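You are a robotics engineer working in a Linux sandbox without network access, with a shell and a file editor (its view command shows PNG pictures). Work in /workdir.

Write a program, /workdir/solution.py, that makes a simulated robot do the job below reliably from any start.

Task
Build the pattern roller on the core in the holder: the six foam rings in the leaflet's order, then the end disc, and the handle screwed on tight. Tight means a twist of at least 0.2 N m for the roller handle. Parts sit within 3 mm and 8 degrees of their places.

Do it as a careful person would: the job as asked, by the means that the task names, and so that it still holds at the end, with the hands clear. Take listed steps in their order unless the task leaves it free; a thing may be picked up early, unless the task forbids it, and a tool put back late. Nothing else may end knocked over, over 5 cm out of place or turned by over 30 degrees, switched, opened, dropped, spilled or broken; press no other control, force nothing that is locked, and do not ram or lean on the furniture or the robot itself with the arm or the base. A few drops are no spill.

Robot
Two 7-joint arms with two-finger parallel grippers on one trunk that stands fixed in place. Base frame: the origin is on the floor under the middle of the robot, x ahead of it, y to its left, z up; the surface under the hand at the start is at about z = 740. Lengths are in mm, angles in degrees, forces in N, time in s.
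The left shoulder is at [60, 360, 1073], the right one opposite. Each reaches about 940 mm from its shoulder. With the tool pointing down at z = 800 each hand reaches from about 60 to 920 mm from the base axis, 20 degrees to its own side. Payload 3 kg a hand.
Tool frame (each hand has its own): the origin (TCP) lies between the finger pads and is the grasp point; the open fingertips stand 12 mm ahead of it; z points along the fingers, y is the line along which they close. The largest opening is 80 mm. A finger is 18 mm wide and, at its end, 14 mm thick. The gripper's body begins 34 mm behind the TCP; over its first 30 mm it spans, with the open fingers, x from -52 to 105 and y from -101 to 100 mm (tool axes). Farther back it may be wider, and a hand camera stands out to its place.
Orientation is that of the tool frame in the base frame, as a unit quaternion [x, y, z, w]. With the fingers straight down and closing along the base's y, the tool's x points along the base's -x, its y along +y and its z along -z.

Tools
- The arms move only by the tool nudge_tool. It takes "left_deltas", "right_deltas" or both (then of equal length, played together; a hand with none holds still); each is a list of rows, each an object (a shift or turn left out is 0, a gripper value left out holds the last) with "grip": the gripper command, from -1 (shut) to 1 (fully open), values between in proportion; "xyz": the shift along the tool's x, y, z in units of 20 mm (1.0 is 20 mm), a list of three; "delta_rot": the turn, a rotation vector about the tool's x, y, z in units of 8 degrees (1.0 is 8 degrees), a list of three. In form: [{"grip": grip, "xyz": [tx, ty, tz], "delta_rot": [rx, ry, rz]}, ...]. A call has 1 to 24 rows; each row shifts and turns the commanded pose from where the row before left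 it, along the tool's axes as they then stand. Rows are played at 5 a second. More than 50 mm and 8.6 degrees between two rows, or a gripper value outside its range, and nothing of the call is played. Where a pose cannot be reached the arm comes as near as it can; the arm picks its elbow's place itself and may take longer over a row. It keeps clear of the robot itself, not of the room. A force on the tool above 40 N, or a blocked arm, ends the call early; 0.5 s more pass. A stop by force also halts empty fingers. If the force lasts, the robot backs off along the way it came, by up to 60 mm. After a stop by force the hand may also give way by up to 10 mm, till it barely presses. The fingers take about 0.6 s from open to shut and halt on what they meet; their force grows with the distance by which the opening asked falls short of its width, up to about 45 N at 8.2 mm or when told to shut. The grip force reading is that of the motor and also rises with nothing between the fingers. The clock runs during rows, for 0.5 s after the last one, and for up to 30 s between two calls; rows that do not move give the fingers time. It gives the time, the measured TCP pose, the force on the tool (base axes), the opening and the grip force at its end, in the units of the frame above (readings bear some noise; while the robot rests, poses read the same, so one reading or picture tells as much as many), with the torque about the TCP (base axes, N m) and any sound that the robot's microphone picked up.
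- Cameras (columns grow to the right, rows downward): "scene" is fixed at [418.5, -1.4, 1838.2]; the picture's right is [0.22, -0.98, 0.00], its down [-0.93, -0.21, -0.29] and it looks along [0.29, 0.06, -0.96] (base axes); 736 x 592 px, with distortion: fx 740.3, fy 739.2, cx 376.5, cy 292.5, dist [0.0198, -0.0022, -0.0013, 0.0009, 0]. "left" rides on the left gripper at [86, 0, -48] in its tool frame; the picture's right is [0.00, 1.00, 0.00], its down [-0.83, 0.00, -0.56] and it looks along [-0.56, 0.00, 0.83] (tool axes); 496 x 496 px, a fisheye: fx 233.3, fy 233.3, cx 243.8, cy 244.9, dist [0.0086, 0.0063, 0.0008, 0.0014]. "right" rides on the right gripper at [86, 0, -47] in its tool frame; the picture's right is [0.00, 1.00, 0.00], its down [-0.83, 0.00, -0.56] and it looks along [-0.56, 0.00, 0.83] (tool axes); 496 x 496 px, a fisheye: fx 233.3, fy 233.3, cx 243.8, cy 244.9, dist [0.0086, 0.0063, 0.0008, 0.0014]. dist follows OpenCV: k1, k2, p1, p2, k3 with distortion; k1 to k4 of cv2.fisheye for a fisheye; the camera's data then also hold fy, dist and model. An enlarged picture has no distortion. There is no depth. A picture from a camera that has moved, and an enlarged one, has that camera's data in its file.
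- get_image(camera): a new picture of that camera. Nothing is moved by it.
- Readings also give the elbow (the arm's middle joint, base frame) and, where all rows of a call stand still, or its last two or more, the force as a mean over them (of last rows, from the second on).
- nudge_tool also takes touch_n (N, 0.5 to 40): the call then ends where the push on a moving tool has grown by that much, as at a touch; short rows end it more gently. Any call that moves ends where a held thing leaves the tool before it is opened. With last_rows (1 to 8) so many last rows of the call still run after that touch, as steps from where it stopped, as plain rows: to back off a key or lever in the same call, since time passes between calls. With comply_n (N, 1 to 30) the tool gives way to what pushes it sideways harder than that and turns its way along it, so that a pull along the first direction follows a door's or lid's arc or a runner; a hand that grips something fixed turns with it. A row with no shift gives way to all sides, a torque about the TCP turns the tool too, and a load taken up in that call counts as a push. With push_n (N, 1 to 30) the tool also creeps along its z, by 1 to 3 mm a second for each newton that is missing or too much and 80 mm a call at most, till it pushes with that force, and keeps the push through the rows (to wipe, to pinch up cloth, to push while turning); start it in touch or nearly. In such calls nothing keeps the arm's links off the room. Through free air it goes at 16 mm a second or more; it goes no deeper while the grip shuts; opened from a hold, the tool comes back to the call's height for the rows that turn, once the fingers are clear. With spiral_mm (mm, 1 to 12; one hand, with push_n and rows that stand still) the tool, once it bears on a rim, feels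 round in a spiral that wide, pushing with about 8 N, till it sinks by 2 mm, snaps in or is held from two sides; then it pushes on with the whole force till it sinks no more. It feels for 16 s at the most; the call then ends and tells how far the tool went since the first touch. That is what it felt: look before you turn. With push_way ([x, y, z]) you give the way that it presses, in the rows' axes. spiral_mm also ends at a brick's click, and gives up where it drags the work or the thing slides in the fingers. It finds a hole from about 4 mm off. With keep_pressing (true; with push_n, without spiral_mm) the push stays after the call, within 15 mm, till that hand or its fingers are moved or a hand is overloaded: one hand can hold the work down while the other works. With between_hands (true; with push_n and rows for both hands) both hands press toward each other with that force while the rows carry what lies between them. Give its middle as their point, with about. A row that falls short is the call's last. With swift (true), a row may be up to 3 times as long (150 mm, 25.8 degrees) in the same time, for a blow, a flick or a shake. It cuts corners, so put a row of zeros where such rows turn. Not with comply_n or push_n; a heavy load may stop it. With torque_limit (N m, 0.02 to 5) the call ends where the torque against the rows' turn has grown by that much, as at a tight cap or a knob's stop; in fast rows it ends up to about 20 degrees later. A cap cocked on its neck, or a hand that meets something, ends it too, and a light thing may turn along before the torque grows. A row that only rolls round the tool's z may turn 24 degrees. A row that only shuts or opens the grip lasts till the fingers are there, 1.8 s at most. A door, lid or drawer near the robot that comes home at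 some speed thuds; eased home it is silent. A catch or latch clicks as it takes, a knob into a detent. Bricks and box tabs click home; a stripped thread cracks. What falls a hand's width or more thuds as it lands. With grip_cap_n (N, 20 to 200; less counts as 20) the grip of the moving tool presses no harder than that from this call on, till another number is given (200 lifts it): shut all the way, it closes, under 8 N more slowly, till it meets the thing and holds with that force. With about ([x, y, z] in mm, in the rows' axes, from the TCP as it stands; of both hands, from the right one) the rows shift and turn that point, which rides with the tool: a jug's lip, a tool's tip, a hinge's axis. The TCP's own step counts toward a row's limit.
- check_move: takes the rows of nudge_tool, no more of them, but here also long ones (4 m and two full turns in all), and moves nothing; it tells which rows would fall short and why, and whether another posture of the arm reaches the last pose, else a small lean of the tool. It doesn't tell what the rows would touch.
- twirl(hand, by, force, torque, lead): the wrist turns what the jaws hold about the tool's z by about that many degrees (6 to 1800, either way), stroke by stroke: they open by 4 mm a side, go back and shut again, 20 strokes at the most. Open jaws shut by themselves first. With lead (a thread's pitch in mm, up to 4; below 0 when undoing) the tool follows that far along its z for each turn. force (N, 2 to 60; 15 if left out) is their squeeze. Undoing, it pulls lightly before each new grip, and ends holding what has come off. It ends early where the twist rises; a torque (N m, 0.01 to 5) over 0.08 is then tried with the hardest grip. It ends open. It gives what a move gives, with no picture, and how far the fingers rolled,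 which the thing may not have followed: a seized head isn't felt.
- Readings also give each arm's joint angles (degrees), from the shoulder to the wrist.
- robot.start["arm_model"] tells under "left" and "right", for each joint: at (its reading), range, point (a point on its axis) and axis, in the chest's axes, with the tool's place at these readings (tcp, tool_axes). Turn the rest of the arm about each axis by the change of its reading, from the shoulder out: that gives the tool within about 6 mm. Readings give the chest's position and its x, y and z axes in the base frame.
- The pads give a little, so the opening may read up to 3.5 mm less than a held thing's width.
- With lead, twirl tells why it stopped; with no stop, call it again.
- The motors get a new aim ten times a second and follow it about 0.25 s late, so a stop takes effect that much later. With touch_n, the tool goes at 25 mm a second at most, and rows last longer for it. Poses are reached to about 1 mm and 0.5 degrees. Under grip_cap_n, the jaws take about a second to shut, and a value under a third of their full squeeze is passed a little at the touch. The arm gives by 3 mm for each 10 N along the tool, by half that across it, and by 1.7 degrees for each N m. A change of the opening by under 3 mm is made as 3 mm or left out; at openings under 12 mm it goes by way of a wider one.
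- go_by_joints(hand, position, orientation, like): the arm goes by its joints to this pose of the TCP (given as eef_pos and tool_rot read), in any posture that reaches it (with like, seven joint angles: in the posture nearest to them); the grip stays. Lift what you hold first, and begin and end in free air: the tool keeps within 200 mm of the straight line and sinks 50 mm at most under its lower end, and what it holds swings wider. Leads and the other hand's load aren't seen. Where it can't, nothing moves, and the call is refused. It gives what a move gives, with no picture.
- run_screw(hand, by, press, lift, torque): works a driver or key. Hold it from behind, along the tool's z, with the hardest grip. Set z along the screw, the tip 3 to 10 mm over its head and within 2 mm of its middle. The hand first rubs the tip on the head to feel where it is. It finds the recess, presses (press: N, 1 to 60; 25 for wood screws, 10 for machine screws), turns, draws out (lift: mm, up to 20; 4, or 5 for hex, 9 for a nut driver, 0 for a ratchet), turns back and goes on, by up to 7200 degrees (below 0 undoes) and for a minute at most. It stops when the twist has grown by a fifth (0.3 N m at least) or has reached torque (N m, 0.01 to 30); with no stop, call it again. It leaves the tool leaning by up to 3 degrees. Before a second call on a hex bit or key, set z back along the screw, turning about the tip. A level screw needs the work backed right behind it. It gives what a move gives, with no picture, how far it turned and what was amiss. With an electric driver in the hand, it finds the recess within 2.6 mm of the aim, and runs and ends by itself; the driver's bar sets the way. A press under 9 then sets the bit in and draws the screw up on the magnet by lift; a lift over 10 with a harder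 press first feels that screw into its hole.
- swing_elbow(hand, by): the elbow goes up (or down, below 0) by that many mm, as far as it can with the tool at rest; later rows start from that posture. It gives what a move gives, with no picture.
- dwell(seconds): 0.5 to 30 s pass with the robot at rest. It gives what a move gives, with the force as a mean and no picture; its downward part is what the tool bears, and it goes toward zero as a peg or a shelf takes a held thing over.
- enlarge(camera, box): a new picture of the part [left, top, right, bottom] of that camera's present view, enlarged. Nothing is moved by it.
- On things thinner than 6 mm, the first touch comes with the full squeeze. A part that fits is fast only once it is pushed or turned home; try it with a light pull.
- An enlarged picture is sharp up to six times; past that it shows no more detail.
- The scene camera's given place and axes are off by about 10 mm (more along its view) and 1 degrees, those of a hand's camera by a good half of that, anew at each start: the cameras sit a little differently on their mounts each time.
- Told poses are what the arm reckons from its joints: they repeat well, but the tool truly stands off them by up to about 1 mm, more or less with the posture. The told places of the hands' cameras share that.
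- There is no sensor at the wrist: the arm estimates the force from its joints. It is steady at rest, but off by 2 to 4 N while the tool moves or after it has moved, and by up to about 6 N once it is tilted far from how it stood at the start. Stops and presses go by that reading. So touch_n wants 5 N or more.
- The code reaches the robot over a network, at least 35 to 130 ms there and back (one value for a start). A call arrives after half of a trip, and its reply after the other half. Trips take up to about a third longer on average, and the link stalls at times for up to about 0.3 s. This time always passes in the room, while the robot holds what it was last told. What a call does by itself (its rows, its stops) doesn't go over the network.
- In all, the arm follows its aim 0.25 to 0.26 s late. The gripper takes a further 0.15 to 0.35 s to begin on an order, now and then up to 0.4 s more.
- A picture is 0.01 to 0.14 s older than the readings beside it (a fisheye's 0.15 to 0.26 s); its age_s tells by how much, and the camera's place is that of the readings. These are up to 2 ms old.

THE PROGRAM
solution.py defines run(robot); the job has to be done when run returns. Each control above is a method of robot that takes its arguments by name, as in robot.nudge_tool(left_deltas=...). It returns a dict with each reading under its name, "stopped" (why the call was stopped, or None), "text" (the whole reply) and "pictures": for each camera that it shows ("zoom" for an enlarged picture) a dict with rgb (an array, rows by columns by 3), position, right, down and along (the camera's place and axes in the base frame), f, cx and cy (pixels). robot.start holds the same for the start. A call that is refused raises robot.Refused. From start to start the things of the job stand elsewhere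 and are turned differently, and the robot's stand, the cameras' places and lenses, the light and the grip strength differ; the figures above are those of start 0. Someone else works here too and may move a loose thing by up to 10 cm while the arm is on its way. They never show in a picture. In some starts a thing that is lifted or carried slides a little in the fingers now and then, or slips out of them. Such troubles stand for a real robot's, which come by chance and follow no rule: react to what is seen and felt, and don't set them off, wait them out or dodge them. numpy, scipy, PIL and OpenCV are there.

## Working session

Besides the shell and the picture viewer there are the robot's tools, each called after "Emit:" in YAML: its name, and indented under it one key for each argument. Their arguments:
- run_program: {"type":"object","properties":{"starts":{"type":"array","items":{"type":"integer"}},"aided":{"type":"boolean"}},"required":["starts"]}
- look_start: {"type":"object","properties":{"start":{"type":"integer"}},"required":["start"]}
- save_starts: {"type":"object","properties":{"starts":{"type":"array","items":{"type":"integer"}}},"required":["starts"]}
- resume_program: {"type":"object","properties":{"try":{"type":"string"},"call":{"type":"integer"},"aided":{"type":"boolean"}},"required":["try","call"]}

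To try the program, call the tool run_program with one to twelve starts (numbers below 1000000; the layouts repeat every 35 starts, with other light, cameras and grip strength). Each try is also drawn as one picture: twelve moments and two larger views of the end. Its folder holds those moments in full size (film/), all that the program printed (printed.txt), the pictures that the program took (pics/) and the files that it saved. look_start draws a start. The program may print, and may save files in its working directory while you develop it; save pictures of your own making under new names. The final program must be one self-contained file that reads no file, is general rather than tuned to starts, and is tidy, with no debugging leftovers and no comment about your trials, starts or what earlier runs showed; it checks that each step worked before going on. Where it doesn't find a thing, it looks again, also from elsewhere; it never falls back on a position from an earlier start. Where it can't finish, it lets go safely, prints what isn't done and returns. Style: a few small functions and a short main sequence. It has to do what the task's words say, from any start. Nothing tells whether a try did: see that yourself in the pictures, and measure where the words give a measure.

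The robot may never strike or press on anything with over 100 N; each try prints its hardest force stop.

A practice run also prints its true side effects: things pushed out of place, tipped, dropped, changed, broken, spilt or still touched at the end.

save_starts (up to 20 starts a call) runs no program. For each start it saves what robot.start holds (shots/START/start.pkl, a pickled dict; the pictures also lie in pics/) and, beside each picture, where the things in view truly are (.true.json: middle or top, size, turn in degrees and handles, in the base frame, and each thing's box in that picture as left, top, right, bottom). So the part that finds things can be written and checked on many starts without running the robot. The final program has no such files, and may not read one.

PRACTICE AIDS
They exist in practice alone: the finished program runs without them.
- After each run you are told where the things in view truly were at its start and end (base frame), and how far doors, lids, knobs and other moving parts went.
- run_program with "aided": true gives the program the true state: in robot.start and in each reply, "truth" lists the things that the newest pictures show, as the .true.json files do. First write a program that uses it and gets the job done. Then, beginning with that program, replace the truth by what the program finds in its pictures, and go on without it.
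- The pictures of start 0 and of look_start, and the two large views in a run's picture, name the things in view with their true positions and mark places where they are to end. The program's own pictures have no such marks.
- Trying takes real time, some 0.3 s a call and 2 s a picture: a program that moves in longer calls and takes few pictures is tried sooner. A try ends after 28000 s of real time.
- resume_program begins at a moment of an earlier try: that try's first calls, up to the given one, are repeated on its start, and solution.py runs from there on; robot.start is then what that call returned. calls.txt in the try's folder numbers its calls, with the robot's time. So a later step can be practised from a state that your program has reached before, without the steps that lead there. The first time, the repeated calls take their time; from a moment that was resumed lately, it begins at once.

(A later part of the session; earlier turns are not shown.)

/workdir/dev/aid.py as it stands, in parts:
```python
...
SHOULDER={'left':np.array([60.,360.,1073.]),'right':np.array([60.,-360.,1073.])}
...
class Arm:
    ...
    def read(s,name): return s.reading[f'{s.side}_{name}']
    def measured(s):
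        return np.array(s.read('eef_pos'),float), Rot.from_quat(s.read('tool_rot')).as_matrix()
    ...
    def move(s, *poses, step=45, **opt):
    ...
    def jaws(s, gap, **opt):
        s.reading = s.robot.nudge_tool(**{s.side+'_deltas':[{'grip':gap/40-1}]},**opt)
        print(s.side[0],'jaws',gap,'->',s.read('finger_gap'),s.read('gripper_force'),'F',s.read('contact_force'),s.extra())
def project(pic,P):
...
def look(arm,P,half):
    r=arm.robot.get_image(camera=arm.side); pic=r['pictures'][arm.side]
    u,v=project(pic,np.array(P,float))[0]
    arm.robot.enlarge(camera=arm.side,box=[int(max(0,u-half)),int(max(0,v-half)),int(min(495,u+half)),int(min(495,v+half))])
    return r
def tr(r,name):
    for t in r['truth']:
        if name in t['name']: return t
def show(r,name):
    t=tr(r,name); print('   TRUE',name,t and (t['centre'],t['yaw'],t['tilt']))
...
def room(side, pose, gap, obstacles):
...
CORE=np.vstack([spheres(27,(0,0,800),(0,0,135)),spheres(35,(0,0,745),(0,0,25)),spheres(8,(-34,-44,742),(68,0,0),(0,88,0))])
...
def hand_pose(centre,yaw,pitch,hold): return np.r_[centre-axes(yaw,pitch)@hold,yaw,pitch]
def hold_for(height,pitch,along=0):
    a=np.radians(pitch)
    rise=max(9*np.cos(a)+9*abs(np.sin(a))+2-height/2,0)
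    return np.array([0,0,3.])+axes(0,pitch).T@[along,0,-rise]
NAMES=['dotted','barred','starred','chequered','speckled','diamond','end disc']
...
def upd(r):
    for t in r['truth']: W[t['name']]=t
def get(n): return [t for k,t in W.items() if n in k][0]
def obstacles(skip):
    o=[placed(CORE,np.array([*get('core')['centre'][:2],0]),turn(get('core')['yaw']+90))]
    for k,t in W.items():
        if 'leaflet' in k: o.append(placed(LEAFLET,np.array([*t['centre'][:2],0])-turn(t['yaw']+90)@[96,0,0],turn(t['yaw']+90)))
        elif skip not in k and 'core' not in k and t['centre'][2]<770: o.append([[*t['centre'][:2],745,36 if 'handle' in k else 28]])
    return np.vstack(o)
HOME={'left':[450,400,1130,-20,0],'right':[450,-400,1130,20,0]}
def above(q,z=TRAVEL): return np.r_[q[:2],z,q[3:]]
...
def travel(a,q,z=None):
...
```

View /workdir/runs/011_start1/film.png

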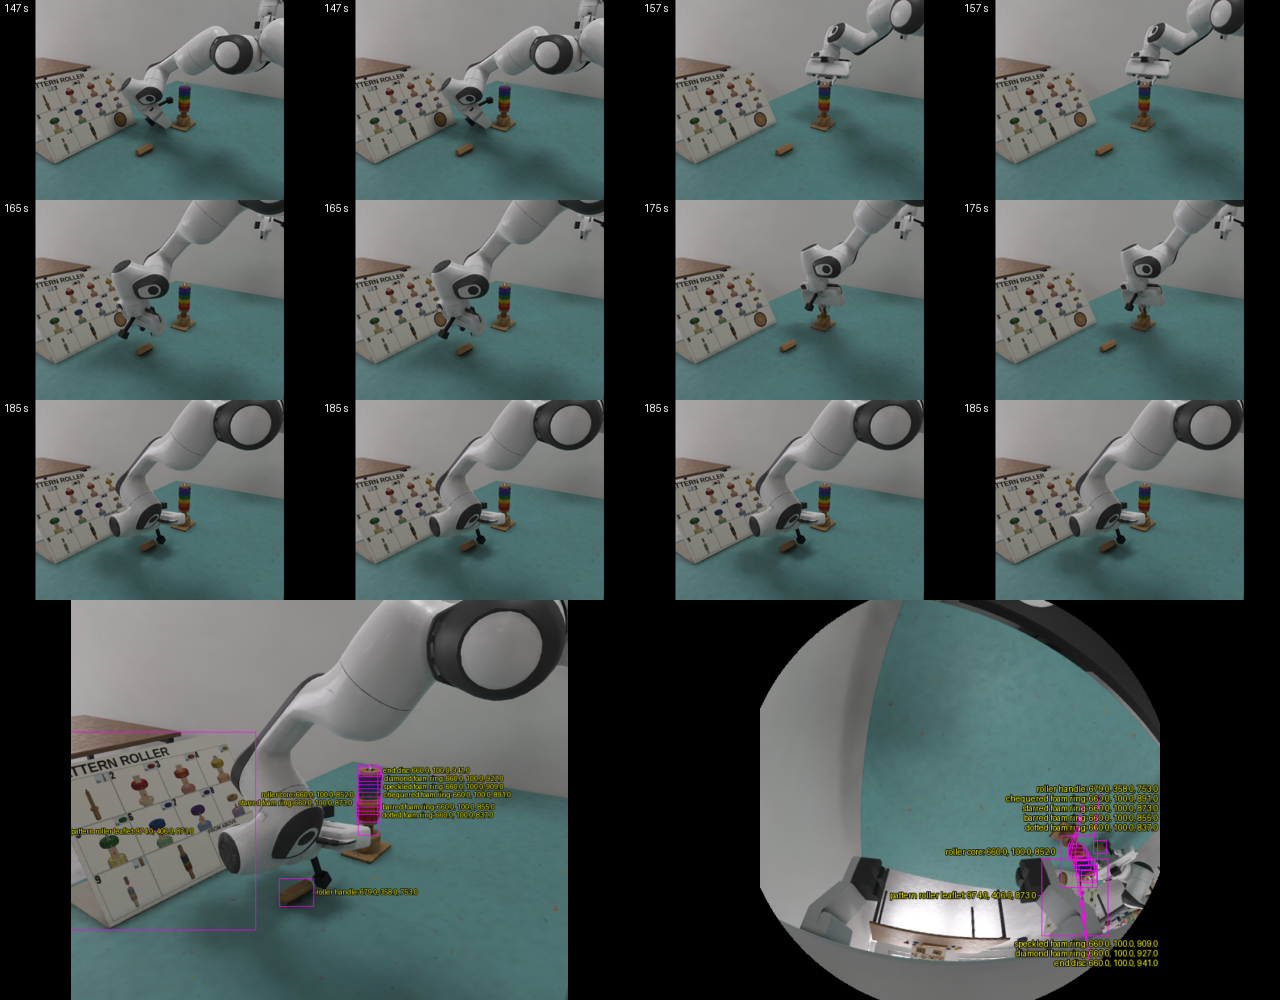

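```bash
cd /workdir; cat dev/aid.py > solution.py; cat >> solution.py <<'E'
def rep(a,r,tag):
    a.reading=r
    print(tag,a.read('eef_pos'),a.read('tool_rot'),'F',a.read('contact_force'),'T',a.read('ft_torque'),'gap',a.read('finger_gap'),'q7',a.read('joint angles')[6],'t',r['clock'],[l for l in r['text'].split('\n') if not l.startswith(('left_','right','chest','clock','left joints'))])
    t=tr(robot_.get_image(camera='left'),'handle'); print('   ',t and (t['centre'],t['yaw'],t['tilt']))
def run(robot):
    global robot_; robot_=robot
    a=Arm(robot,'left'); a.pose=np.array([660.5,98.1,1045,-76,40])
    c=np.array([676,386,753.]); yaw=79-180; g=-22
    hold=hold_for(26,g,along=20)
    for i in range(2):
        q=hand_pose(c,yaw,g,hold)
        travel(a,above(q,q[2]+70)) if i==0 else a.move(above(q,q[2]+70))
        a.jaws(50); r=look(a,c,80); show(r,'handle'); c=np.array(tr(r,'handle')['centre'])
    a.move(q,step=20,touch_n=10); a.jaws(0)
    show(look(a,c,120),'handle')
    q2=hand_pose(np.array([520,330,775.]),0,g+90,hold)
    travel(a,above(q2,q2[2]+20)); show(look(a,a.p,120),'handle')
    a.move(above(q2,q2[2]-5),step=3,touch_n=6); show(look(a,a.p,100),'handle')
    a.jaws(60)
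    a.move(above(q2,900),step=30)
    travel(a,np.array([520,330,870.,0,0])); r=look(a,[520,330,775],70); show(r,'handle'); c=tr(r,'handle')['centre']
    a.move([*c[:2],802,0,0],step=20,touch_n=10); a.jaws(0)
    show(look(a,[519,330,785],110),'handle')
    travel(a,np.array([660,100,1030.,80,0]))
    show(look(a,[660,100,990],110),'handle')
    a.move([660,100,1012,80,0],step=2,touch_n=5)
    show(look(a,[660,100,990],110),'handle')
    for i in range(3):
        r=robot.nudge_tool(left_deltas=[{'delta_rot':[0,0,1.5]}]*7,push_n=8,torque_limit=0.15) if i<2 else robot.nudge_tool(left_deltas=[{'delta_rot':[0,0,1.5]}]*7,push_n=8)
        rep(a,r,'roll')
    look(a,[660,100,990],110)
    for i in range(3):
        r=robot.twirl(hand='left',by=1800,force=20,torque=0.35,lead=1.5); rep(a,r,'twirl')
    look(a,[660,100,990],110)
E
```

```text
(no output)
```

Emit:
resume_program:
  try: "runs/010_start1"
  call: 133
  aided: true

```text
start 1: the program crashed; ended at 174 s after 16 calls; force stops 0; side effects: none; picture: runs/012_start1/film.png
truly, at the start (base frame, mm): dotted foam ring middle [663.0, -240.0, 749.0], turned -162.0 degrees; barred foam ring middle [574.0, 182.0, 749.0], turned 122.0 degrees; starred foam ring middle [625.0, 18.0, 749.0], turned 79.0 degrees; chequered foam ring middle [797.0, 31.0, 749.0], turned -48.0 degrees; speckled foam ring middle [748.0, 474.0, 749.0], turned 23.0 degrees; diamond foam ring middle [605.0, -152.0, 749.0], turned 151.0 degrees; end disc middle [736.0, 150.0, 745.0], turned -134.0 degrees; roller handle middle [676.0, 386.0, 753.0], turned 79.0 degrees; roller core middle [660.0, 100.0, 852.0], turned -90.0 degrees
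truly, at the end (base frame, mm): dotted foam ring middle [660.0, 100.0, 837.0], turned -180.0 degrees; barred foam ring middle [660.0, 100.0, 855.0], turned 90.0 degrees; starred foam ring middle [660.0, 100.0, 873.0], turned 90.0 degrees; chequered foam ring middle [660.0, 100.0, 891.0], turned -89.0 degrees; speckled foam ring middle [660.0, 100.0, 909.0], turned 1.0 degrees; diamond foam ring middle [660.0, 100.0, 927.0], turned 180.0 degrees; end disc middle [660.0, 100.0, 941.0], turned 90.0 degrees; roller handle middle [779.0, 441.0, 753.0], turned -157.0 degrees; pattern roller leaflet middle [974.0, 406.0, 873.0], turned -93.0 degrees; roller core middle [660.0, 100.0, 852.0], turned -90.0 degrees
l mv [680.0, 406.7, 826.5, -101.0, -22.0] err [1.4, -0.3, 0.3] 0.25 F [-1.2, -0.6, -0.2] gap 69.9 t 163.8  
l jaws 50 -> 50.0 0.1 F [-1.7, 0.1, -0.4] 
   TRUE handle ([676.0, 386.0, 753.0], 79.0, 90)
l mv [680.0, 406.7, 826.5, -101.0, -22.0] err [1.5, -0.0, 0.4] 0.18 F [-1.7, 0.1, -0.6] gap 50.0 t 166.1  
l jaws 50 -> 50.0 0.1 F [-1.8, 0.1, -0.5] 
   TRUE handle ([676.0, 386.0, 753.0], 79.0, 90)
l mv [680.0, 406.7, 756.5, -101.0, -22.0] err [1.4, 0.3, 0.8] 0.18 F [-1.6, -1.4, 0.5] gap 50.0 t 170.5  
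l jaws 0 -> 28.9 28.5 F [-2.4, 0.1, -0.5] 
   TRUE handle ([677.0, 386.0, 753.0], 170.0, 90)
l mv [523.5, 330.0, 816.1, 0.0, 68.0] err [157.3, 77.3, 140.4] 126.67 F [0.2, -1.8, 0.9] gap 0.0 t 173.9 stopped in row 5 (left hand): the held thing left the tool; the commanded pose is now the measured one ['stopped in row 5 (left hand): the held thing left the tool; the commanded pose is now the measured one']
   TRUE handle ([779.0, 441.0, 753.0], -157.0, 90)
Traceback (most recent call last):
  File "solution.py", line 181, in run
    a.move(above(q2,q2[2]-5),step=3,touch_n=6); show(look(a,a.p,100),'handle')
    ~~~~~~^^^^^^^^^^^^^^^^^^^^^^^^^^^^^^^^^^^^
  File "solution.py", line 31, in move
    s.reading = s.robot.nudge_tool(**{s.side+'_deltas': rows[i:i+24]}, **opt)
                ~~~~~~~~~~~~~~~~~~^^^^^^^^^^^^^^^^^^^^^^^^^^^^^^^^^^^^^^^^^^^
Refused: row 1 steps farther than a row can; nothing moved
```

Emit:
resume_program:
  try: "runs/010_start1"
  call: 133
  aided: true

```text
start 1: the program ran to its end; ended at 324 s after 50 calls; force stops 0; side effects: none; picture: runs/013_start1/film.png
truly, at the start (base frame, mm): dotted foam ring middle [663.0, -240.0, 749.0], turned -162.0 degrees; barred foam ring middle [574.0, 182.0, 749.0], turned 122.0 degrees; starred foam ring middle [625.0, 18.0, 749.0], turned 79.0 degrees; chequered foam ring middle [797.0, 31.0, 749.0], turned -48.0 degrees; speckled foam ring middle [748.0, 474.0, 749.0], turned 23.0 degrees; diamond foam ring middle [605.0, -152.0, 749.0], turned 151.0 degrees; end disc middle [736.0, 150.0, 745.0], turned -134.0 degrees; roller handle middle [676.0, 386.0, 753.0], turned 79.0 degrees; roller core middle [660.0, 100.0, 852.0], turned -90.0 degrees
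truly, at the end (base frame, mm): dotted foam ring middle [660.0, 100.0, 837.0], turned 178.0 degrees; barred foam ring middle [660.0, 100.0, 855.0], turned 88.0 degrees; starred foam ring middle [660.0, 100.0, 873.0], turned 87.0 degrees; chequered foam ring middle [660.0, 100.0, 891.0], turned -92.0 degrees; speckled foam ring middle [660.0, 100.0, 909.0], turned -2.0 degrees; diamond foam ring middle [660.0, 100.0, 927.0], turned 177.0 degrees; end disc middle [660.0, 100.0, 941.0], turned 87.0 degrees; roller handle middle [660.0, 100.0, 981.0], turned 59.0 degrees; roller core middle [660.0, 100.0, 852.0], turned -92.0 degrees
pped in row 8 (left hand): the force on the tool changed by as much as was asked; the commanded pose now lies on the row's line, as far along as the tool got ["stopped in row 8 (left hand): the force on the tool changed by as much as was asked; the commanded pose now lies on the row's line, as far along as the tool got"]
   TRUE handle ([520.0, 330.0, 775.0], 0.0, 1)
l jaws 60 -> 59.9 0.1 F [-0.5, 1.3, 0.1] 
l mv [523.5, 330.0, 900.0, 0.0, 68.0] err [0.2, -0.6, 0.1] 0.35 F [0.2, 0.2, -0.2] gap 59.9 t 185.1  
l mv [520.0, 330.0, 870.0, 0.0, 0.0] err [0.3, -0.5, 0.2] 0.41 F [0.6, -0.5, -0.1] gap 59.9 t 189.3  
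   TRUE handle ([520.0, 330.0, 775.0], 0.0, 0)
l mv [520.0, 330.0, 802.0, 0.0, 0.0] err [-0.2, -0.3, 0.0] 0.53 F [-0.8, -0.9, 0.8] gap 59.9 t 192.9  
l jaws 0 -> 29.4 29.1 F [-0.8, -1.0, 0.5] 
   TRUE handle ([520.0, 330.0, 775.0], 0.0, 0)
l mv [660.0, 100.0, 1030.0, 80.0, 0.0] err [-0.1, -1.2, -1.3] 0.26 F [-1.4, -0.9, 0.8] gap 29.4 t 198.6  
   TRUE handle ([661.0, 99.0, 1002.0], 80.0, 1)
l mv [660.0, 100.0, 1012.0, 80.0, 0.0] err [0.4, -0.8, 0.6] 0.23 F [-2.0, -2.9, 3.1] gap 29.4 t 201.2  
   TRUE handle ([661.0, 99.0, 986.0], 80.0, 0)
roll [660.8, 99.1, 1012.6] [-0.471, 0.882, 0.004, -0.001] F [-2.4, -0.3, 0.9] T [-0.12, -0.34, 0.09] gap 29.4 q7 79.6 t 202.7 ['stopped in row 3 (left hand): the torque grew by the amount asked; the commanded pose is now the measured one']
    ([661.0, 99.0, 986.0], 56.0, 0)
roll [661.2, 98.5, 1012.2] [0.239, 0.971, 0.002, 0.0] F [-2.1, 0.6, 8.7] T [-0.03, -0.12, -0.04] gap 29.4 q7 -1.2 t 204.9 []
    ([661.0, 99.0, 985.0], -28.0, 0)
roll [661.1, 98.9, 1011.9] [0.828, 0.561, -0.001, 0.0] F [-1.2, -0.5, 6.2] T [-0.23, -0.09, 0.04] gap 29.4 q7 -82.4 t 207.0 []
    ([661.0, 99.0, 985.0], -112.0, 0)
twirl [659.4, 100.5, 1009.7] [0.856, -0.517, 0.005, 0.0] F [-1.4, -0.5, 0.0] T [0.15, -0.33, 0.12] gap 46.2 q7 -206.6 t 272.7 ['fingers rolled: 1030.0', 'strokes: 7']
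    ([660.0, 100.0, 981.0], -61.0, 0)
twirl [659.7, 100.6, 1009.7] [0.777, 0.629, 0.0, 0.001] F [-0.9, -0.1, 0.8] T [0.04, -0.37, 0.01] gap 45.4 q7 -73.1 t 309.0 ['fingers rolled: 235.0', 'strokes: 4', 'stopped: the twist at the wrist rose to the torque asked for']
    ([660.0, 100.0, 981.0], 63.0, 0)
twirl [659.9, 100.7, 1009.8] [0.971, 0.241, 0.0, 0.002] F [-2.0, -0.7, 1.0] T [-0.07, -0.49, 0.03] gap 43.7 q7 -121.2 t 323.5 ['fingers rolled: 43.0', 'strokes: 2', 'stopped: the twist at the wrist rose to the torque asked for']
    ([660.0, 100.0, 981.0], 59.0, 0)
```

```bash
cd /workdir; tail -12 runs/013_start1/calls.txt | tr '\n' ';'; cat dev/aid.py > solution.py; cat >> solution.py <<'E'
def run(robot):
    a=Arm(robot,'left') if 'left_eef_pos' in robot.start else None
    def st(tag,r):
        t=tr(robot.get_image(camera='left'),'handle'); c=tr(robot.get_image(camera='scene'),'core')
        R=Rot.from_quat(r['left_tool_rot']).as_matrix()
        print(tag,'Tz',r['left_ft_torque'][2],'tool %.1f'%np.degrees(np.arctan2(-R[1,0],-R[0,0])),'handle',t['yaw'],t['centre'][2],'core',c and c['yaw'],'gap',r['left_finger_gap'],r['stopped'],[l for l in r['text'].split('\n') if not l.startswith(('left_','right','chest','clock','left joints'))])
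    st('shut',robot.nudge_tool(left_deltas=[{'grip':-1}]))
    for i in range(12): st('undo',robot.nudge_tool(left_deltas=[{'delta_rot':[0,0,-1.5/8]}]))
    for i in range(22): st('do',robot.nudge_tool(left_deltas=[{'delta_rot':[0,0,2/8]}]))
E
```

```text
172 207.0 s nudge_tool;173 207.1 s get_image;174 207.2 s get_image;175 207.3 s enlarge;176 272.7 s twirl;177 272.8 s get_image;178 309.0 s twirl;179 309.1 s get_image;180 323.5 s twirl;181 323.6 s get_image;182 323.7 s get_image;183 323.8 s enlarge;
```

Emit:
resume_program:
  try: "runs/013_start1"
  call: 178
  aided: true

```text
start 1: the program ran to its end; ended at 247 s after 105 calls; force stops 0; side effects: none; picture: runs/014_start1/film.png
truly, at the start (base frame, mm): dotted foam ring middle [663.0, -240.0, 749.0], turned -162.0 degrees; barred foam ring middle [574.0, 182.0, 749.0], turned 122.0 degrees; starred foam ring middle [625.0, 18.0, 749.0], turned 79.0 degrees; chequered foam ring middle [797.0, 31.0, 749.0], turned -48.0 degrees; speckled foam ring middle [748.0, 474.0, 749.0], turned 23.0 degrees; diamond foam ring middle [605.0, -152.0, 749.0], turned 151.0 degrees; end disc middle [736.0, 150.0, 745.0], turned -134.0 degrees; roller handle middle [676.0, 386.0, 753.0], turned 79.0 degrees; roller core middle [660.0, 100.0, 852.0], turned -90.0 degrees
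truly, at the end (base frame, mm): dotted foam ring middle [660.0, 100.0, 837.0], turned -180.0 degrees; barred foam ring middle [660.0, 100.0, 855.0], turned 90.0 degrees; starred foam ring middle [660.0, 100.0, 873.0], turned 90.0 degrees; chequered foam ring middle [660.0, 100.0, 891.0], turned -89.0 degrees; speckled foam ring middle [660.0, 100.0, 909.0], turned 1.0 degrees; diamond foam ring middle [660.0, 100.0, 927.0], turned 180.0 degrees; end disc middle [660.0, 100.0, 941.0], turned 90.0 degrees; roller handle middle [713.0, 392.0, 753.0], turned -5.0 degrees; roller core middle [660.0, 100.0, 852.0], turned -90.0 degrees
shut Tz 0.17 tool 174.8 handle -5.0 753.0 core -90.0 gap 0.0 None []
undo Tz 0.24 tool 174.9 handle -5.0 753.0 core -90.0 gap 0.0 None []
undo Tz 0.19 tool 175.6 handle -5.0 753.0 core -90.0 gap 0.0 None []
undo Tz 0.28 tool 176.2 handle -5.0 753.0 core -90.0 gap 0.0 None []
undo Tz 0.15 tool 176.3 handle -5.0 753.0 core -90.0 gap 0.0 None []
undo Tz 0.29 tool 177.0 handle -5.0 753.0 core -90.0 gap 0.0 None []
undo Tz 0.27 tool 177.0 handle -5.0 753.0 core -90.0 gap 0.0 None []
undo Tz 0.18 tool 177.8 handle -5.0 753.0 core -90.0 gap 0.0 None []
undo Tz 0.08 tool 178.3 handle -5.0 753.0 core -90.0 gap 0.0 None []
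undo Tz 0.21 tool 178.4 handle -5.0 753.0 core -90.0 gap 0.0 None []
undo Tz 0.32 tool 179.2 handle -5.0 753.0 core -90.0 gap 0.0 None []
undo Tz 0.41 tool 179.5 handle -5.0 753.0 core -90.0 gap 0.0 None []
undo Tz 0.18 tool -179.7 handle -5.0 753.0 core -90.0 gap 0.0 None []
do Tz 0.29 tool 179.4 handle -5.0 753.0 core -90.0 gap 0.0 None []
do Tz 0.34 tool 179.0 handle -5.0 753.0 core -90.0 gap 0.0 None []
do Tz 0.26 tool 178.1 handle -5.0 753.0 core -90.0 gap 0.0 None []
do Tz 0.35 tool 177.4 handle -5.0 753.0 core -90.0 gap 0.0 None []
do Tz 0.15 tool 177.4 handle -5.0 753.0 core -90.0 gap 0.0 None []
do Tz 0.21 tool 176.3 handle -5.0 753.0 core -90.0 gap 0.0 None []
do Tz 0.28 tool 175.8 handle -5.0 753.0 core -90.0 gap 0.0 None []
do Tz 0.21 tool 175.7 handle -5.0 753.0 core -90.0 gap 0.0 None []
do Tz 0.14 tool 175.0 handle -5.0 753.0 core -90.0 gap 0.0 None []
do Tz 0.05 tool 174.3 handle -5.0 753.0 core -90.0 gap 0.0 None []
do Tz 0.43 tool 173.8 handle -5.0 753.0 core -90.0 gap 0.0 None []
do Tz 0.22 tool 173.5 handle -5.0 753.0 core -90.0 gap 0.0 None []
do Tz 0.25 tool 173.2 handle -5.0 753.0 core -90.0 gap 0.0 None []
do Tz 0.34 tool 172.7 handle -5.0 753.0 core -90.0 gap 0.0 None []
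do Tz 0.32 tool 172.3 handle -5.0 753.0 core -90.0 gap 0.0 None []
do Tz 0.16 tool 172.1 handle -5.0 753.0 core -90.0 gap 0.0 None []
do Tz 0.24 tool 171.7 handle -5.0 753.0 core -90.0 gap 0.0 None []
do Tz 0.08 tool 171.5 handle -5.0 753.0 core -90.0 gap 0.0 None []
do Tz 0.09 tool 170.9 handle -5.0 753.0 core -90.0 gap 0.0 None []
do Tz 0.14 tool 170.4 handle -5.0 753.0 core -90.0 gap 0.0 None []
do Tz -0.01 tool 170.4 handle -5.0 753.0 core -90.0 gap 0.0 None []
do Tz 0.17 tool 169.9 handle -5.0 753.0 core -90.0 gap 0.0 None []
```

```bash
cd /workdir; cat dev/aid.py > solution.py; cat >> solution.py <<'E'
import builtins
P=builtins.print
def print(*a,**k): pass
def axis(a,c):
    pic=a.robot.get_image(camera=a.side)['pictures'][a.side]
    X,Y=np.meshgrid(np.arange(-42,43.),np.arange(-42,43.))
    uv=project(pic,np.c_[X.ravel()+c[0],Y.ravel()+c[1],0*X.ravel()+753]).reshape(*X.shape,2).astype('f')
    im=cv2.remap(pic['rgb'],uv[...,0],uv[...,1],1).astype(float); m=im[...,0]>im[...,2]*1.2
    w,v=np.linalg.eigh(np.cov(X[m],Y[m])); return np.degrees(np.arctan2(v[1,1],v[0,1]))
def run(robot):
    arms={s:Arm(robot,s) for s in SHOULDER}; upd(robot.start)
    for s,a in arms.items(): a.move(HOME[s]); upd(robot.get_image(camera=s))
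    a=arms['left']
    for n in ['handle']*6+['speckled']*5:
        c=np.array(get(n)['centre']); H=n=='handle'
        if H:
            travel(a,np.r_[c[:2],TRAVEL,0,0]); yaw=(axis(a,c)+140)%180-140; g=-22; hold=hold_for(26,g,20)
        else: yaw=0; g=0; hold=hold_for(18,0)
        q=hand_pose(c,yaw,g,hold)
        if room('left',q,50,obstacles(n))<0: P(n,'no room'); continue
        travel(a,above(q,q[2]+40)); a.jaws(50 if H else 70); a.move(q,step=20); a.jaws(0)
        t0=a.reading['clock']; f=a.read('gripper_force'); log=[]
        for w in (above(q),above(q)+[-100,0,0,0,0],above(q),above(q,q[2]+2)):
            ok=a.move(w)
            if not ok: log.append(('LOST',round(a.reading['clock']-t0,1),a.reading['stopped'][:40])); break
            t=tr(robot.get_image(camera='left'),n); p,R=a.measured()
            log.append(((R.T@(t['centre']-p)-hold).round().astype(int).tolist(),t['tilt']))
        P(n,'F',f,log)
        a.jaws(70); a.move(np.r_[a.p[:2],TRAVEL,a.pose[3:]]); upd(robot.get_image(camera='scene')); upd(robot.get_image(camera='left'))
E
```

```text
(no output)
```

Emit:
run_program:
  starts: [1,2,13]
  aided: true

```text
start 1: the program crashed; ended at 177 s after 132 calls; force stops 0; side effects: pr blue is still touched; picture: runs/015_start1/film.png
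truly, at the start (base frame, mm): dotted foam ring middle [663.0, -240.0, 749.0], turned -162.0 degrees; barred foam ring middle [574.0, 182.0, 749.0], turned 122.0 degrees; starred foam ring middle [625.0, 18.0, 749.0], turned 79.0 degrees; chequered foam ring middle [797.0, 31.0, 749.0], turned -48.0 degrees; speckled foam ring middle [748.0, 474.0, 749.0], turned 23.0 degrees; diamond foam ring middle [605.0, -152.0, 749.0], turned 151.0 degrees; end disc middle [736.0, 150.0, 745.0], turned -134.0 degrees; roller handle middle [676.0, 386.0, 753.0], turned 79.0 degrees; roller core middle [660.0, 100.0, 852.0], turned -90.0 degrees
truly, at the end (base frame, mm): dotted foam ring middle [663.0, -240.0, 749.0], turned -162.0 degrees; barred foam ring middle [574.0, 182.0, 749.0], turned 122.0 degrees; starred foam ring middle [625.0, 18.0, 749.0], turned 79.0 degrees; chequered foam ring middle [797.0, 31.0, 749.0], turned -48.0 degrees; speckled foam ring middle [748.0, 475.0, 749.0], turned 22.0 degrees; diamond foam ring middle [605.0, -152.0, 749.0], turned 151.0 degrees; end disc middle [736.0, 150.0, 745.0], turned -134.0 degrees; roller handle middle [674.0, 395.0, 753.0], turned 159.0 degrees; pattern roller leaflet middle [974.0, 406.0, 873.0], turned -93.0 degrees; roller core middle [660.0, 100.0, 852.0], turned -90.0 degrees
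handle F 29.1 [([0, 0, 0], 90), ([0, 1, -1], 90), ([0, 0, 0], 90), ([-1, 0, -1], 90)]
handle F 28.6 [([-1, 0, -1], 90), ([-1, 0, 0], 90), ([0, 0, 0], 90), ([0, 0, 0], 90)]
handle F 29.4 [([-1, 1, 0], 90), ([-1, 1, 0], 90), ([-2, 0, 0], 90), ([-2, 0, 0], 90)]
handle F 28.7 [('LOST', 1.3, 'stopped in row 4 (left hand): the held t')]
handle F 28.9 [([-1, 0, 0], 90), ([-1, 0, 1], 90), ([-1, 0, 1], 90), ([-1, 0, 0], 90)]
handle F 28.7 [([-1, 1, 0], 90), ([-1, 1, 0], 90), ([-1, 0, 1], 90), ([0, 1, 1], 90)]
speckled F 29.1 [([1, 1, 0], 0), ([1, 1, 0], 0), ([1, 1, 0], 0), ([1, 0, 1], 0)]
Traceback (most recent call last):
  File "solution.py", line 188, in run
    if not ok: log.append(('LOST',round(a.reading['clock']-t0,1),a.reading['stopped'][:40])); break
                                                                 ~~~~~~~~~~~~~~~~~~~~^^^^^
TypeError: 'NoneType' object is not subscriptable

start 2: the program ran to its end; ended at 178 s after 176 calls; force stops 0; side effects: none; picture: runs/015_start2/film.png
truly, at the start (base frame, mm): dotted foam ring middle [631.0, -75.0, 749.0], turned -167.0 degrees; barred foam ring middle [795.0, -4.0, 749.0], turned 28.0 degrees; starred foam ring middle [768.0, 172.0, 749.0], turned -76.0 degrees; chequered foam ring middle [562.0, 38.0, 749.0], turned -78.0 degrees; speckled foam ring middle [568.0, 333.0, 749.0], turned -87.0 degrees; diamond foam ring middle [756.0, -278.0, 749.0], turned -78.0 degrees; end disc middle [629.0, 193.0, 745.0], turned 1.0 degrees; roller handle middle [781.0, 261.0, 753.0], turned -149.0 degrees; roller core middle [660.0, 50.0, 852.0], turned -90.0 degrees
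truly, at the end (base frame, mm): dotted foam ring middle [631.0, -75.0, 749.0], turned -167.0 degrees; barred foam ring middle [795.0, -4.0, 749.0], turned 28.0 degrees; starred foam ring middle [768.0, 172.0, 749.0], turned -76.0 degrees; chequered foam ring middle [562.0, 38.0, 749.0], turned -78.0 degrees; speckled foam ring middle [568.0, 330.0, 749.0], turned -86.0 degrees; diamond foam ring middle [756.0, -278.0, 749.0], turned -78.0 degrees; end disc middle [629.0, 193.0, 745.0], turned 1.0 degrees; roller handle middle [778.0, 261.0, 753.0], turned -151.0 degrees; roller core middle [660.0, 50.0, 852.0], turned -90.0 degrees
handle F 30.2 [([1, 0, 1], 90), ([1, 0, 0], 90), ([1, -1, 1], 90), ([1, 0, 0], 90)]
handle F 29.9 [([1, 0, 1], 90), ([0, 0, 1], 90), ([1, 0, 1], 90), ([0, 0, 1], 90)]
handle F 29.6 [([-1, 0, 0], 90), ([0, 0, 0], 90), ([-1, 0, 1], 90), ([0, 0, 1], 90)]
handle F 29.9 [([-1, -1, 1], 90), ([0, 0, 1], 90), ([-1, 0, 0], 90), ([-1, 0, 1], 90)]
handle F 30.7 [([-1, -1, 1], 90), ([0, 0, 0], 90), ([0, -1, 0], 90), ([0, 0, 2], 90)]
handle no room
speckled F 29.8 [([-1, 0, 1], 0), ([-1, 0, 0], 0), ([-1, 0, 0], 0), ([-1, 0, 1], 0)]
speckled F 30.4 [([-1, 0, 1], 0), ([-1, 0, 0], 0), ([-1, -1, 1], 0), ([0, -1, 1], 0)]
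speckled F 30.0 [([-1, -1, 1], 0), ([-1, -1, 1], 0), ([-2, 0, 1], 0), ([-1, -1, 1], 0)]
speckled F 29.5 [([-2, -1, 1], 0), ([0, 0, 2], 0), ([-1, -1, 2], 0), ([-1, 0, 2], 0)]
speckled F 30.0 [([-1, 0, -1], 0), ([-1, 0, -2], 0), ([-1, 0, 0], 0), ([-1, -1, -1], 0)]

start 13: the program ran to its end; ended at 195 s after 185 calls; force stops 0; side effects: none; picture: runs/015_start13/film.png
truly, at the start (base frame, mm): dotted foam ring middle [625.0, -82.0, 749.0], turned 157.0 degrees; barred foam ring middle [676.0, 406.0, 749.0], turned -12.0 degrees; starred foam ring middle [786.0, 41.0, 749.0], turned 8.0 degrees; chequered foam ring middle [565.0, 55.0, 749.0], turned -2.0 degrees; speckled foam ring middle [530.0, 248.0, 749.0], turned -91.0 degrees; diamond foam ring middle [497.0, -169.0, 749.0], turned -11.0 degrees; end disc middle [678.0, 190.0, 745.0], turned -48.0 degrees; roller handle middle [693.0, 302.0, 753.0], turned 117.0 degrees; roller core middle [660.0, 50.0, 852.0], turned -90.0 degrees; pattern roller leaflet middle [914.0, 383.0, 873.0], turned -86.0 degrees
truly, at the end (base frame, mm): dotted foam ring middle [625.0, -82.0, 749.0], turned 157.0 degrees; barred foam ring middle [676.0, 406.0, 749.0], turned -12.0 degrees; starred foam ring middle [786.0, 41.0, 749.0], turned 8.0 degrees; chequered foam ring middle [565.0, 55.0, 749.0], turned -2.0 degrees; speckled foam ring middle [529.0, 252.0, 749.0], turned -94.0 degrees; diamond foam ring middle [497.0, -169.0, 749.0], turned -11.0 degrees; end disc middle [678.0, 190.0, 745.0], turned -48.0 degrees; roller handle middle [691.0, 297.0, 753.0], turned -138.0 degrees; roller core middle [660.0, 50.0, 852.0], turned -90.0 degrees
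handle F 36.2 [('LOST', 1.5, 'stopped in row 4 (left hand): the held t')]
handle F 36.0 [([-1, 1, -1], 90), ([0, 1, -1], 90), ([0, 0, 0], 90), ([0, 0, 0], 90)]
handle F 36.0 [([0, 1, 0], 90), ([0, 1, 0], 90), ([-1, 0, 1], 90), ([0, 0, 0], 90)]
handle F 35.5 [([1, 0, 1], 89), ([0, 0, 1], 89), ([0, 0, 0], 89), ([-1, 1, -2], 88)]
handle F 35.9 [([-1, 0, -1], 90), ([-2, 0, -1], 90), ([-2, 0, -1], 90), ([-1, 0, -1], 90)]
handle F 36.2 [([-1, 0, 0], 90), ([-1, -1, 0], 90), ([-2, 0, 0], 90), ([-2, -1, 0], 90)]
speckled F 35.8 [([0, 0, -1], 0), ([0, 0, 0], 0), ([0, 0, -1], 0), ([0, 0, 0], 0)]
speckled F 35.7 [([-1, 1, 0], 0), ([-1, 0, 0], 0), ([-1, 0, 0], 0), ([-1, 1, 0], 0)]
speckled F 35.8 [([0, 1, 0], 0), ([-1, 1, 0], 0), ([-1, 0, 1], 0), ([0, 0, 0], 0)]
speckled F 35.7 [([-1, 1, 0], 0), ([-1, 0, 1], 0), ([-2, 0, 0], 0), ([-1, 1, 1], 0)]
speckled F 36.0 [([-1, 0, 1], 0), ([0, 0, 1], 0), ([0, 1, 1], 0), ([-1, 1, 1], 0)]
```

```bash
cd /workdir; python3 - <<'E'
s=open('solution.py').read()
s=s[:s.index('def run(robot)')]+'''
def run(robot):
    arms={s:Arm(robot,s) for s in SHOULDER}; upd(robot.start)
    for s,a in arms.items(): a.move(HOME[s]); upd(robot.get_image(camera=s))
    a=arms['left']; n='handle'; log=[]; lost=True
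    for i in range(24):
        g,al=((-22,20),(0,0))[i%2]
        if lost:
            upd(robot.get_image(camera='scene')); upd(robot.get_image(camera='left')); c=np.array(get(n)['centre'])
            travel(a,np.r_[c[:2],TRAVEL,0,0]); yaw=(axis(a,c)+140)%180-140
        hold=hold_for(26,g,al)
        q=hand_pose(c,yaw,g,hold)
        if room('left',q,50,obstacles(n))<-10: log.append('noroom'); continue
        a.move(above(q,q[2]+40)); a.jaws(50); a.move(q,step=20); a.jaws(0)
        a.move(above(q,980),above(q,980),above(q,q[2]+1))
        lost=bool(a.reading['stopped']); log.append((g,'LOST z%d'%a.p[2] if lost else 'ok'))
        a.jaws(50); a.move(np.r_[a.p[:2],TRAVEL if lost else 800,a.pose[3:]])
    P(log)
'''
open('solution.py','w').write(s)
E
```

```text
(no output)
```

Emit:
run_program:
  starts: [1,2,7]
  aided: true

```text
start 1: the program ran to its end; ended at 255 s after 192 calls; force stops 0; side effects: none; picture: runs/016_start1/film.png
truly, at the start (base frame, mm): dotted foam ring middle [663.0, -240.0, 749.0], turned -162.0 degrees; barred foam ring middle [574.0, 182.0, 749.0], turned 122.0 degrees; starred foam ring middle [625.0, 18.0, 749.0], turned 79.0 degrees; chequered foam ring middle [797.0, 31.0, 749.0], turned -48.0 degrees; speckled foam ring middle [748.0, 474.0, 749.0], turned 23.0 degrees; diamond foam ring middle [605.0, -152.0, 749.0], turned 151.0 degrees; end disc middle [736.0, 150.0, 745.0], turned -134.0 degrees; roller handle middle [676.0, 386.0, 753.0], turned 79.0 degrees; roller core middle [660.0, 100.0, 852.0], turned -90.0 degrees
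truly, at the end (base frame, mm): dotted foam ring middle [663.0, -240.0, 749.0], turned -162.0 degrees; barred foam ring middle [574.0, 182.0, 749.0], turned 122.0 degrees; starred foam ring middle [625.0, 18.0, 749.0], turned 79.0 degrees; chequered foam ring middle [797.0, 31.0, 749.0], turned -48.0 degrees; speckled foam ring middle [748.0, 474.0, 749.0], turned 23.0 degrees; diamond foam ring middle [605.0, -152.0, 749.0], turned 151.0 degrees; end disc middle [736.0, 150.0, 745.0], turned -134.0 degrees; roller handle middle [635.0, 304.0, 753.0], turned -141.0 degrees; roller core middle [660.0, 100.0, 852.0], turned -90.0 degrees; pattern roller leaflet middle [974.0, 406.0, 873.0], turned -93.0 degrees
[(-22, 'ok'), (0, 'LOST z960'), (-22, 'ok'), (0, 'ok'), (-22, 'ok'), (0, 'ok'), (-22, 'ok'), (0, 'LOST z903'), (-22, 'ok'), (0, 'ok'), (-22, 'ok'), (0, 'ok'), (-22, 'ok'), (0, 'ok'), (-22, 'ok'), (0, 'ok'), (-22, 'ok'), (0, 'LOST z950'), (-22, 'ok'), (0, 'ok'), (-22, 'ok'), (0, 'ok'), (-22, 'LOST z926'), (0, 'ok')]

start 2: the program ran to its end; ended at 248 s after 180 calls; force stops 1, the hardest at 40 N; side effects: none; picture: runs/016_start2/film.png
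truly, at the start (base frame, mm): dotted foam ring middle [631.0, -75.0, 749.0], turned -167.0 degrees; barred foam ring middle [795.0, -4.0, 749.0], turned 28.0 degrees; starred foam ring middle [768.0, 172.0, 749.0], turned -76.0 degrees; chequered foam ring middle [562.0, 38.0, 749.0], turned -78.0 degrees; speckled foam ring middle [568.0, 333.0, 749.0], turned -87.0 degrees; diamond foam ring middle [756.0, -278.0, 749.0], turned -78.0 degrees; end disc middle [629.0, 193.0, 745.0], turned 1.0 degrees; roller handle middle [781.0, 261.0, 753.0], turned -149.0 degrees; roller core middle [660.0, 50.0, 852.0], turned -90.0 degrees
truly, at the end (base frame, mm): dotted foam ring middle [631.0, -75.0, 749.0], turned -167.0 degrees; barred foam ring middle [795.0, -4.0, 749.0], turned 28.0 degrees; starred foam ring middle [768.0, 172.0, 749.0], turned -76.0 degrees; chequered foam ring middle [562.0, 38.0, 749.0], turned -78.0 degrees; speckled foam ring middle [568.0, 333.0, 749.0], turned -87.0 degrees; diamond foam ring middle [756.0, -278.0, 749.0], turned -78.0 degrees; end disc middle [629.0, 193.0, 745.0], turned 1.0 degrees; roller handle middle [777.0, 259.0, 753.0], turned -148.0 degrees; pattern roller leaflet middle [987.0, 336.0, 873.0], turned -90.0 degrees; roller core middle [660.0, 50.0, 852.0], turned -90.0 degrees
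[(-22, 'ok'), (0, 'ok'), (-22, 'ok'), (0, 'ok'), (-22, 'ok'), (0, 'ok'), (-22, 'ok'), (0, 'ok'), (-22, 'ok'), (0, 'ok'), (-22, 'ok'), (0, 'ok'), (-22, 'ok'), (0, 'ok'), (-22, 'ok'), (0, 'ok'), (-22, 'LOST z755'), (0, 'ok'), (-22, 'ok'), (0, 'ok'), (-22, 'ok'), (0, 'ok'), (-22, 'ok'), (0, 'ok')]

start 7: the program ran to its end; ended at 239 s after 180 calls; force stops 0; side effects: none; picture: runs/016_start7/film.png
truly, at the start (base frame, mm): dotted foam ring middle [518.0, 43.0, 749.0], turned 50.0 degrees; barred foam ring middle [799.0, 74.0, 749.0], turned -128.0 degrees; starred foam ring middle [764.0, -46.0, 749.0], turned 103.0 degrees; chequered foam ring middle [683.0, 355.0, 749.0], turned -137.0 degrees; speckled foam ring middle [564.0, -97.0, 749.0], turned -151.0 degrees; diamond foam ring middle [817.0, -138.0, 749.0], turned -8.0 degrees; end disc middle [708.0, -225.0, 745.0], turned 41.0 degrees; roller handle middle [578.0, 248.0, 753.0], turned 124.0 degrees; roller core middle [660.0, 0.0, 852.0], turned -90.0 degrees; pattern roller leaflet middle [962.0, 333.0, 873.0], turned -91.0 degrees
truly, at the end (base frame, mm): dotted foam ring middle [518.0, 43.0, 749.0], turned 50.0 degrees; barred foam ring middle [799.0, 74.0, 749.0], turned -128.0 degrees; starred foam ring middle [764.0, -46.0, 749.0], turned 103.0 degrees; chequered foam ring middle [683.0, 355.0, 749.0], turned -137.0 degrees; speckled foam ring middle [564.0, -97.0, 749.0], turned -151.0 degrees; diamond foam ring middle [817.0, -138.0, 749.0], turned -8.0 degrees; end disc middle [708.0, -225.0, 745.0], turned 41.0 degrees; roller handle middle [583.0, 281.0, 753.0], turned 12.0 degrees; roller core middle [660.0, 0.0, 852.0], turned -90.0 degrees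; pattern roller leaflet middle [962.0, 333.0, 873.0], turned -91.0 degrees
[(-22, 'ok'), (0, 'ok'), (-22, 'ok'), (0, 'ok'), (-22, 'ok'), (0, 'ok'), (-22, 'ok'), (0, 'ok'), (-22, 'ok'), (0, 'ok'), (-22, 'ok'), (0, 'ok'), (-22, 'ok'), (0, 'ok'), (-22, 'ok'), (0, 'ok'), (-22, 'ok'), (0, 'ok'), (-22, 'ok'), (0, 'ok'), (-22, 'ok'), (0, 'ok'), (-22, 'LOST z950'), (0, 'ok')]
```

```bash
cd /workdir; df -h . | tail -1; du -sh runs
cat dev/aid.py > solution.py; cat >> solution.py <<'E'
import builtins
def print(*a,**k): pass
REC=[]
def look(arm,P,half,tag=''):
    r=arm.robot.get_image(camera=arm.side); pic=r['pictures'][arm.side]
    u,v=project(pic,np.array(P,float))[0]
    z=arm.robot.enlarge(camera=arm.side,box=[int(max(0,u-half)),int(max(0,v-half)),int(min(495,u+half)),int(min(495,v+half))])
    REC.append(dict(side=arm.side,tag=tag or half,pose=arm.pose.copy(),tool=arm.measured(),gap=arm.read('finger_gap'),pic=pic,zoom=z['pictures']['zoom'],truth=r['truth'],at=np.array(P,float)))
    return r
def run(robot):
    arms={s:Arm(robot,s) for s in SHOULDER}; upd(robot.start)
    for s,a in arms.items(): a.move(HOME[s],HOME[s],HOME[s])
    for s,a in arms.items():
        upd(look(a,a.p,135,'fingers')); upd(robot.get_image(camera='scene'))
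    c=np.array(get('core')['centre'])*[1,1,0]
    s='left' if c[1]>=0 else 'right'; a=arms[s]
    look(a,c+[0,0,850],70,'corefar')
    for yaw in (-90,90):
        travel(a,np.r_[c[:2],1010,yaw,0]); a.move(a.pose,a.pose); look(a,c+[0,0,900],90,'core')
    travel(a,np.array(HOME[s],float))
    for n in NAMES:
        t=get(n); h=t['size'][2]; c=np.array(t['centre']); ob=obstacles(n); core=np.array([*get('core')['centre'][:2],927 if h>12 else 941.])
        best=(-99,)
        for side in arms:
            for g in (0,-15,-28,15,28,40):
                hold=hold_for(h,g)
                for yaw in range(-195,240,15):
                    q=hand_pose(c,yaw,g,hold); r=room(side,q,70,ob)
                    s=r-abs(g)*.2-abs(yaw)*.02
                    if r<0 or s<best[0]: continue
                    for y2 in (yaw-t['yaw'])%90+np.arange(-270,271,90):
                        q2=hand_pose(core,y2,g,hold); r2=room(side,q2,70,ob[len(CORE):])
                        s=min(r,r2)-abs(g)*.2-abs(yaw)*.02-abs(y2-yaw)*.005
                        if s>best[0]: best=(s,side,q,q2,r,r2)
        builtins.print(n,np.round(best[0]),best[1],best[2][3:],best[3][3:])
        _,side,q,q2,_,_=best; a=arms[side]
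        look(a,c,42,'far '+n)
        travel(a,above(q,q[2]+60)); a.jaws(70)
        r=look(a,c,70,'table '+n)
        q[:2]+=np.array(tr(r,n)['centre'][:2])-c[:2]
        a.move(above(q,q[2]+60)); a.move(q,step=20,touch_n=10); a.jaws(0)
        if not travel(a,above(q2,q2[2]+975-core[2])): builtins.print('lost',a.reading['stopped']); break
        a.move(a.pose); look(a,a.p,100,'held '+n)
        a.move(q2,step=5,touch_n=10); a.jaws(70)
        travel(a,np.array(HOME[side],float)); upd(look(a,[*core[:2],880],42,'stack '+n))
    pickle.dump(REC,open('rec.pkl','wb'))
E
```

```text
/dev/vda        252G  1.8G   80G   3% /
225M	runs
```

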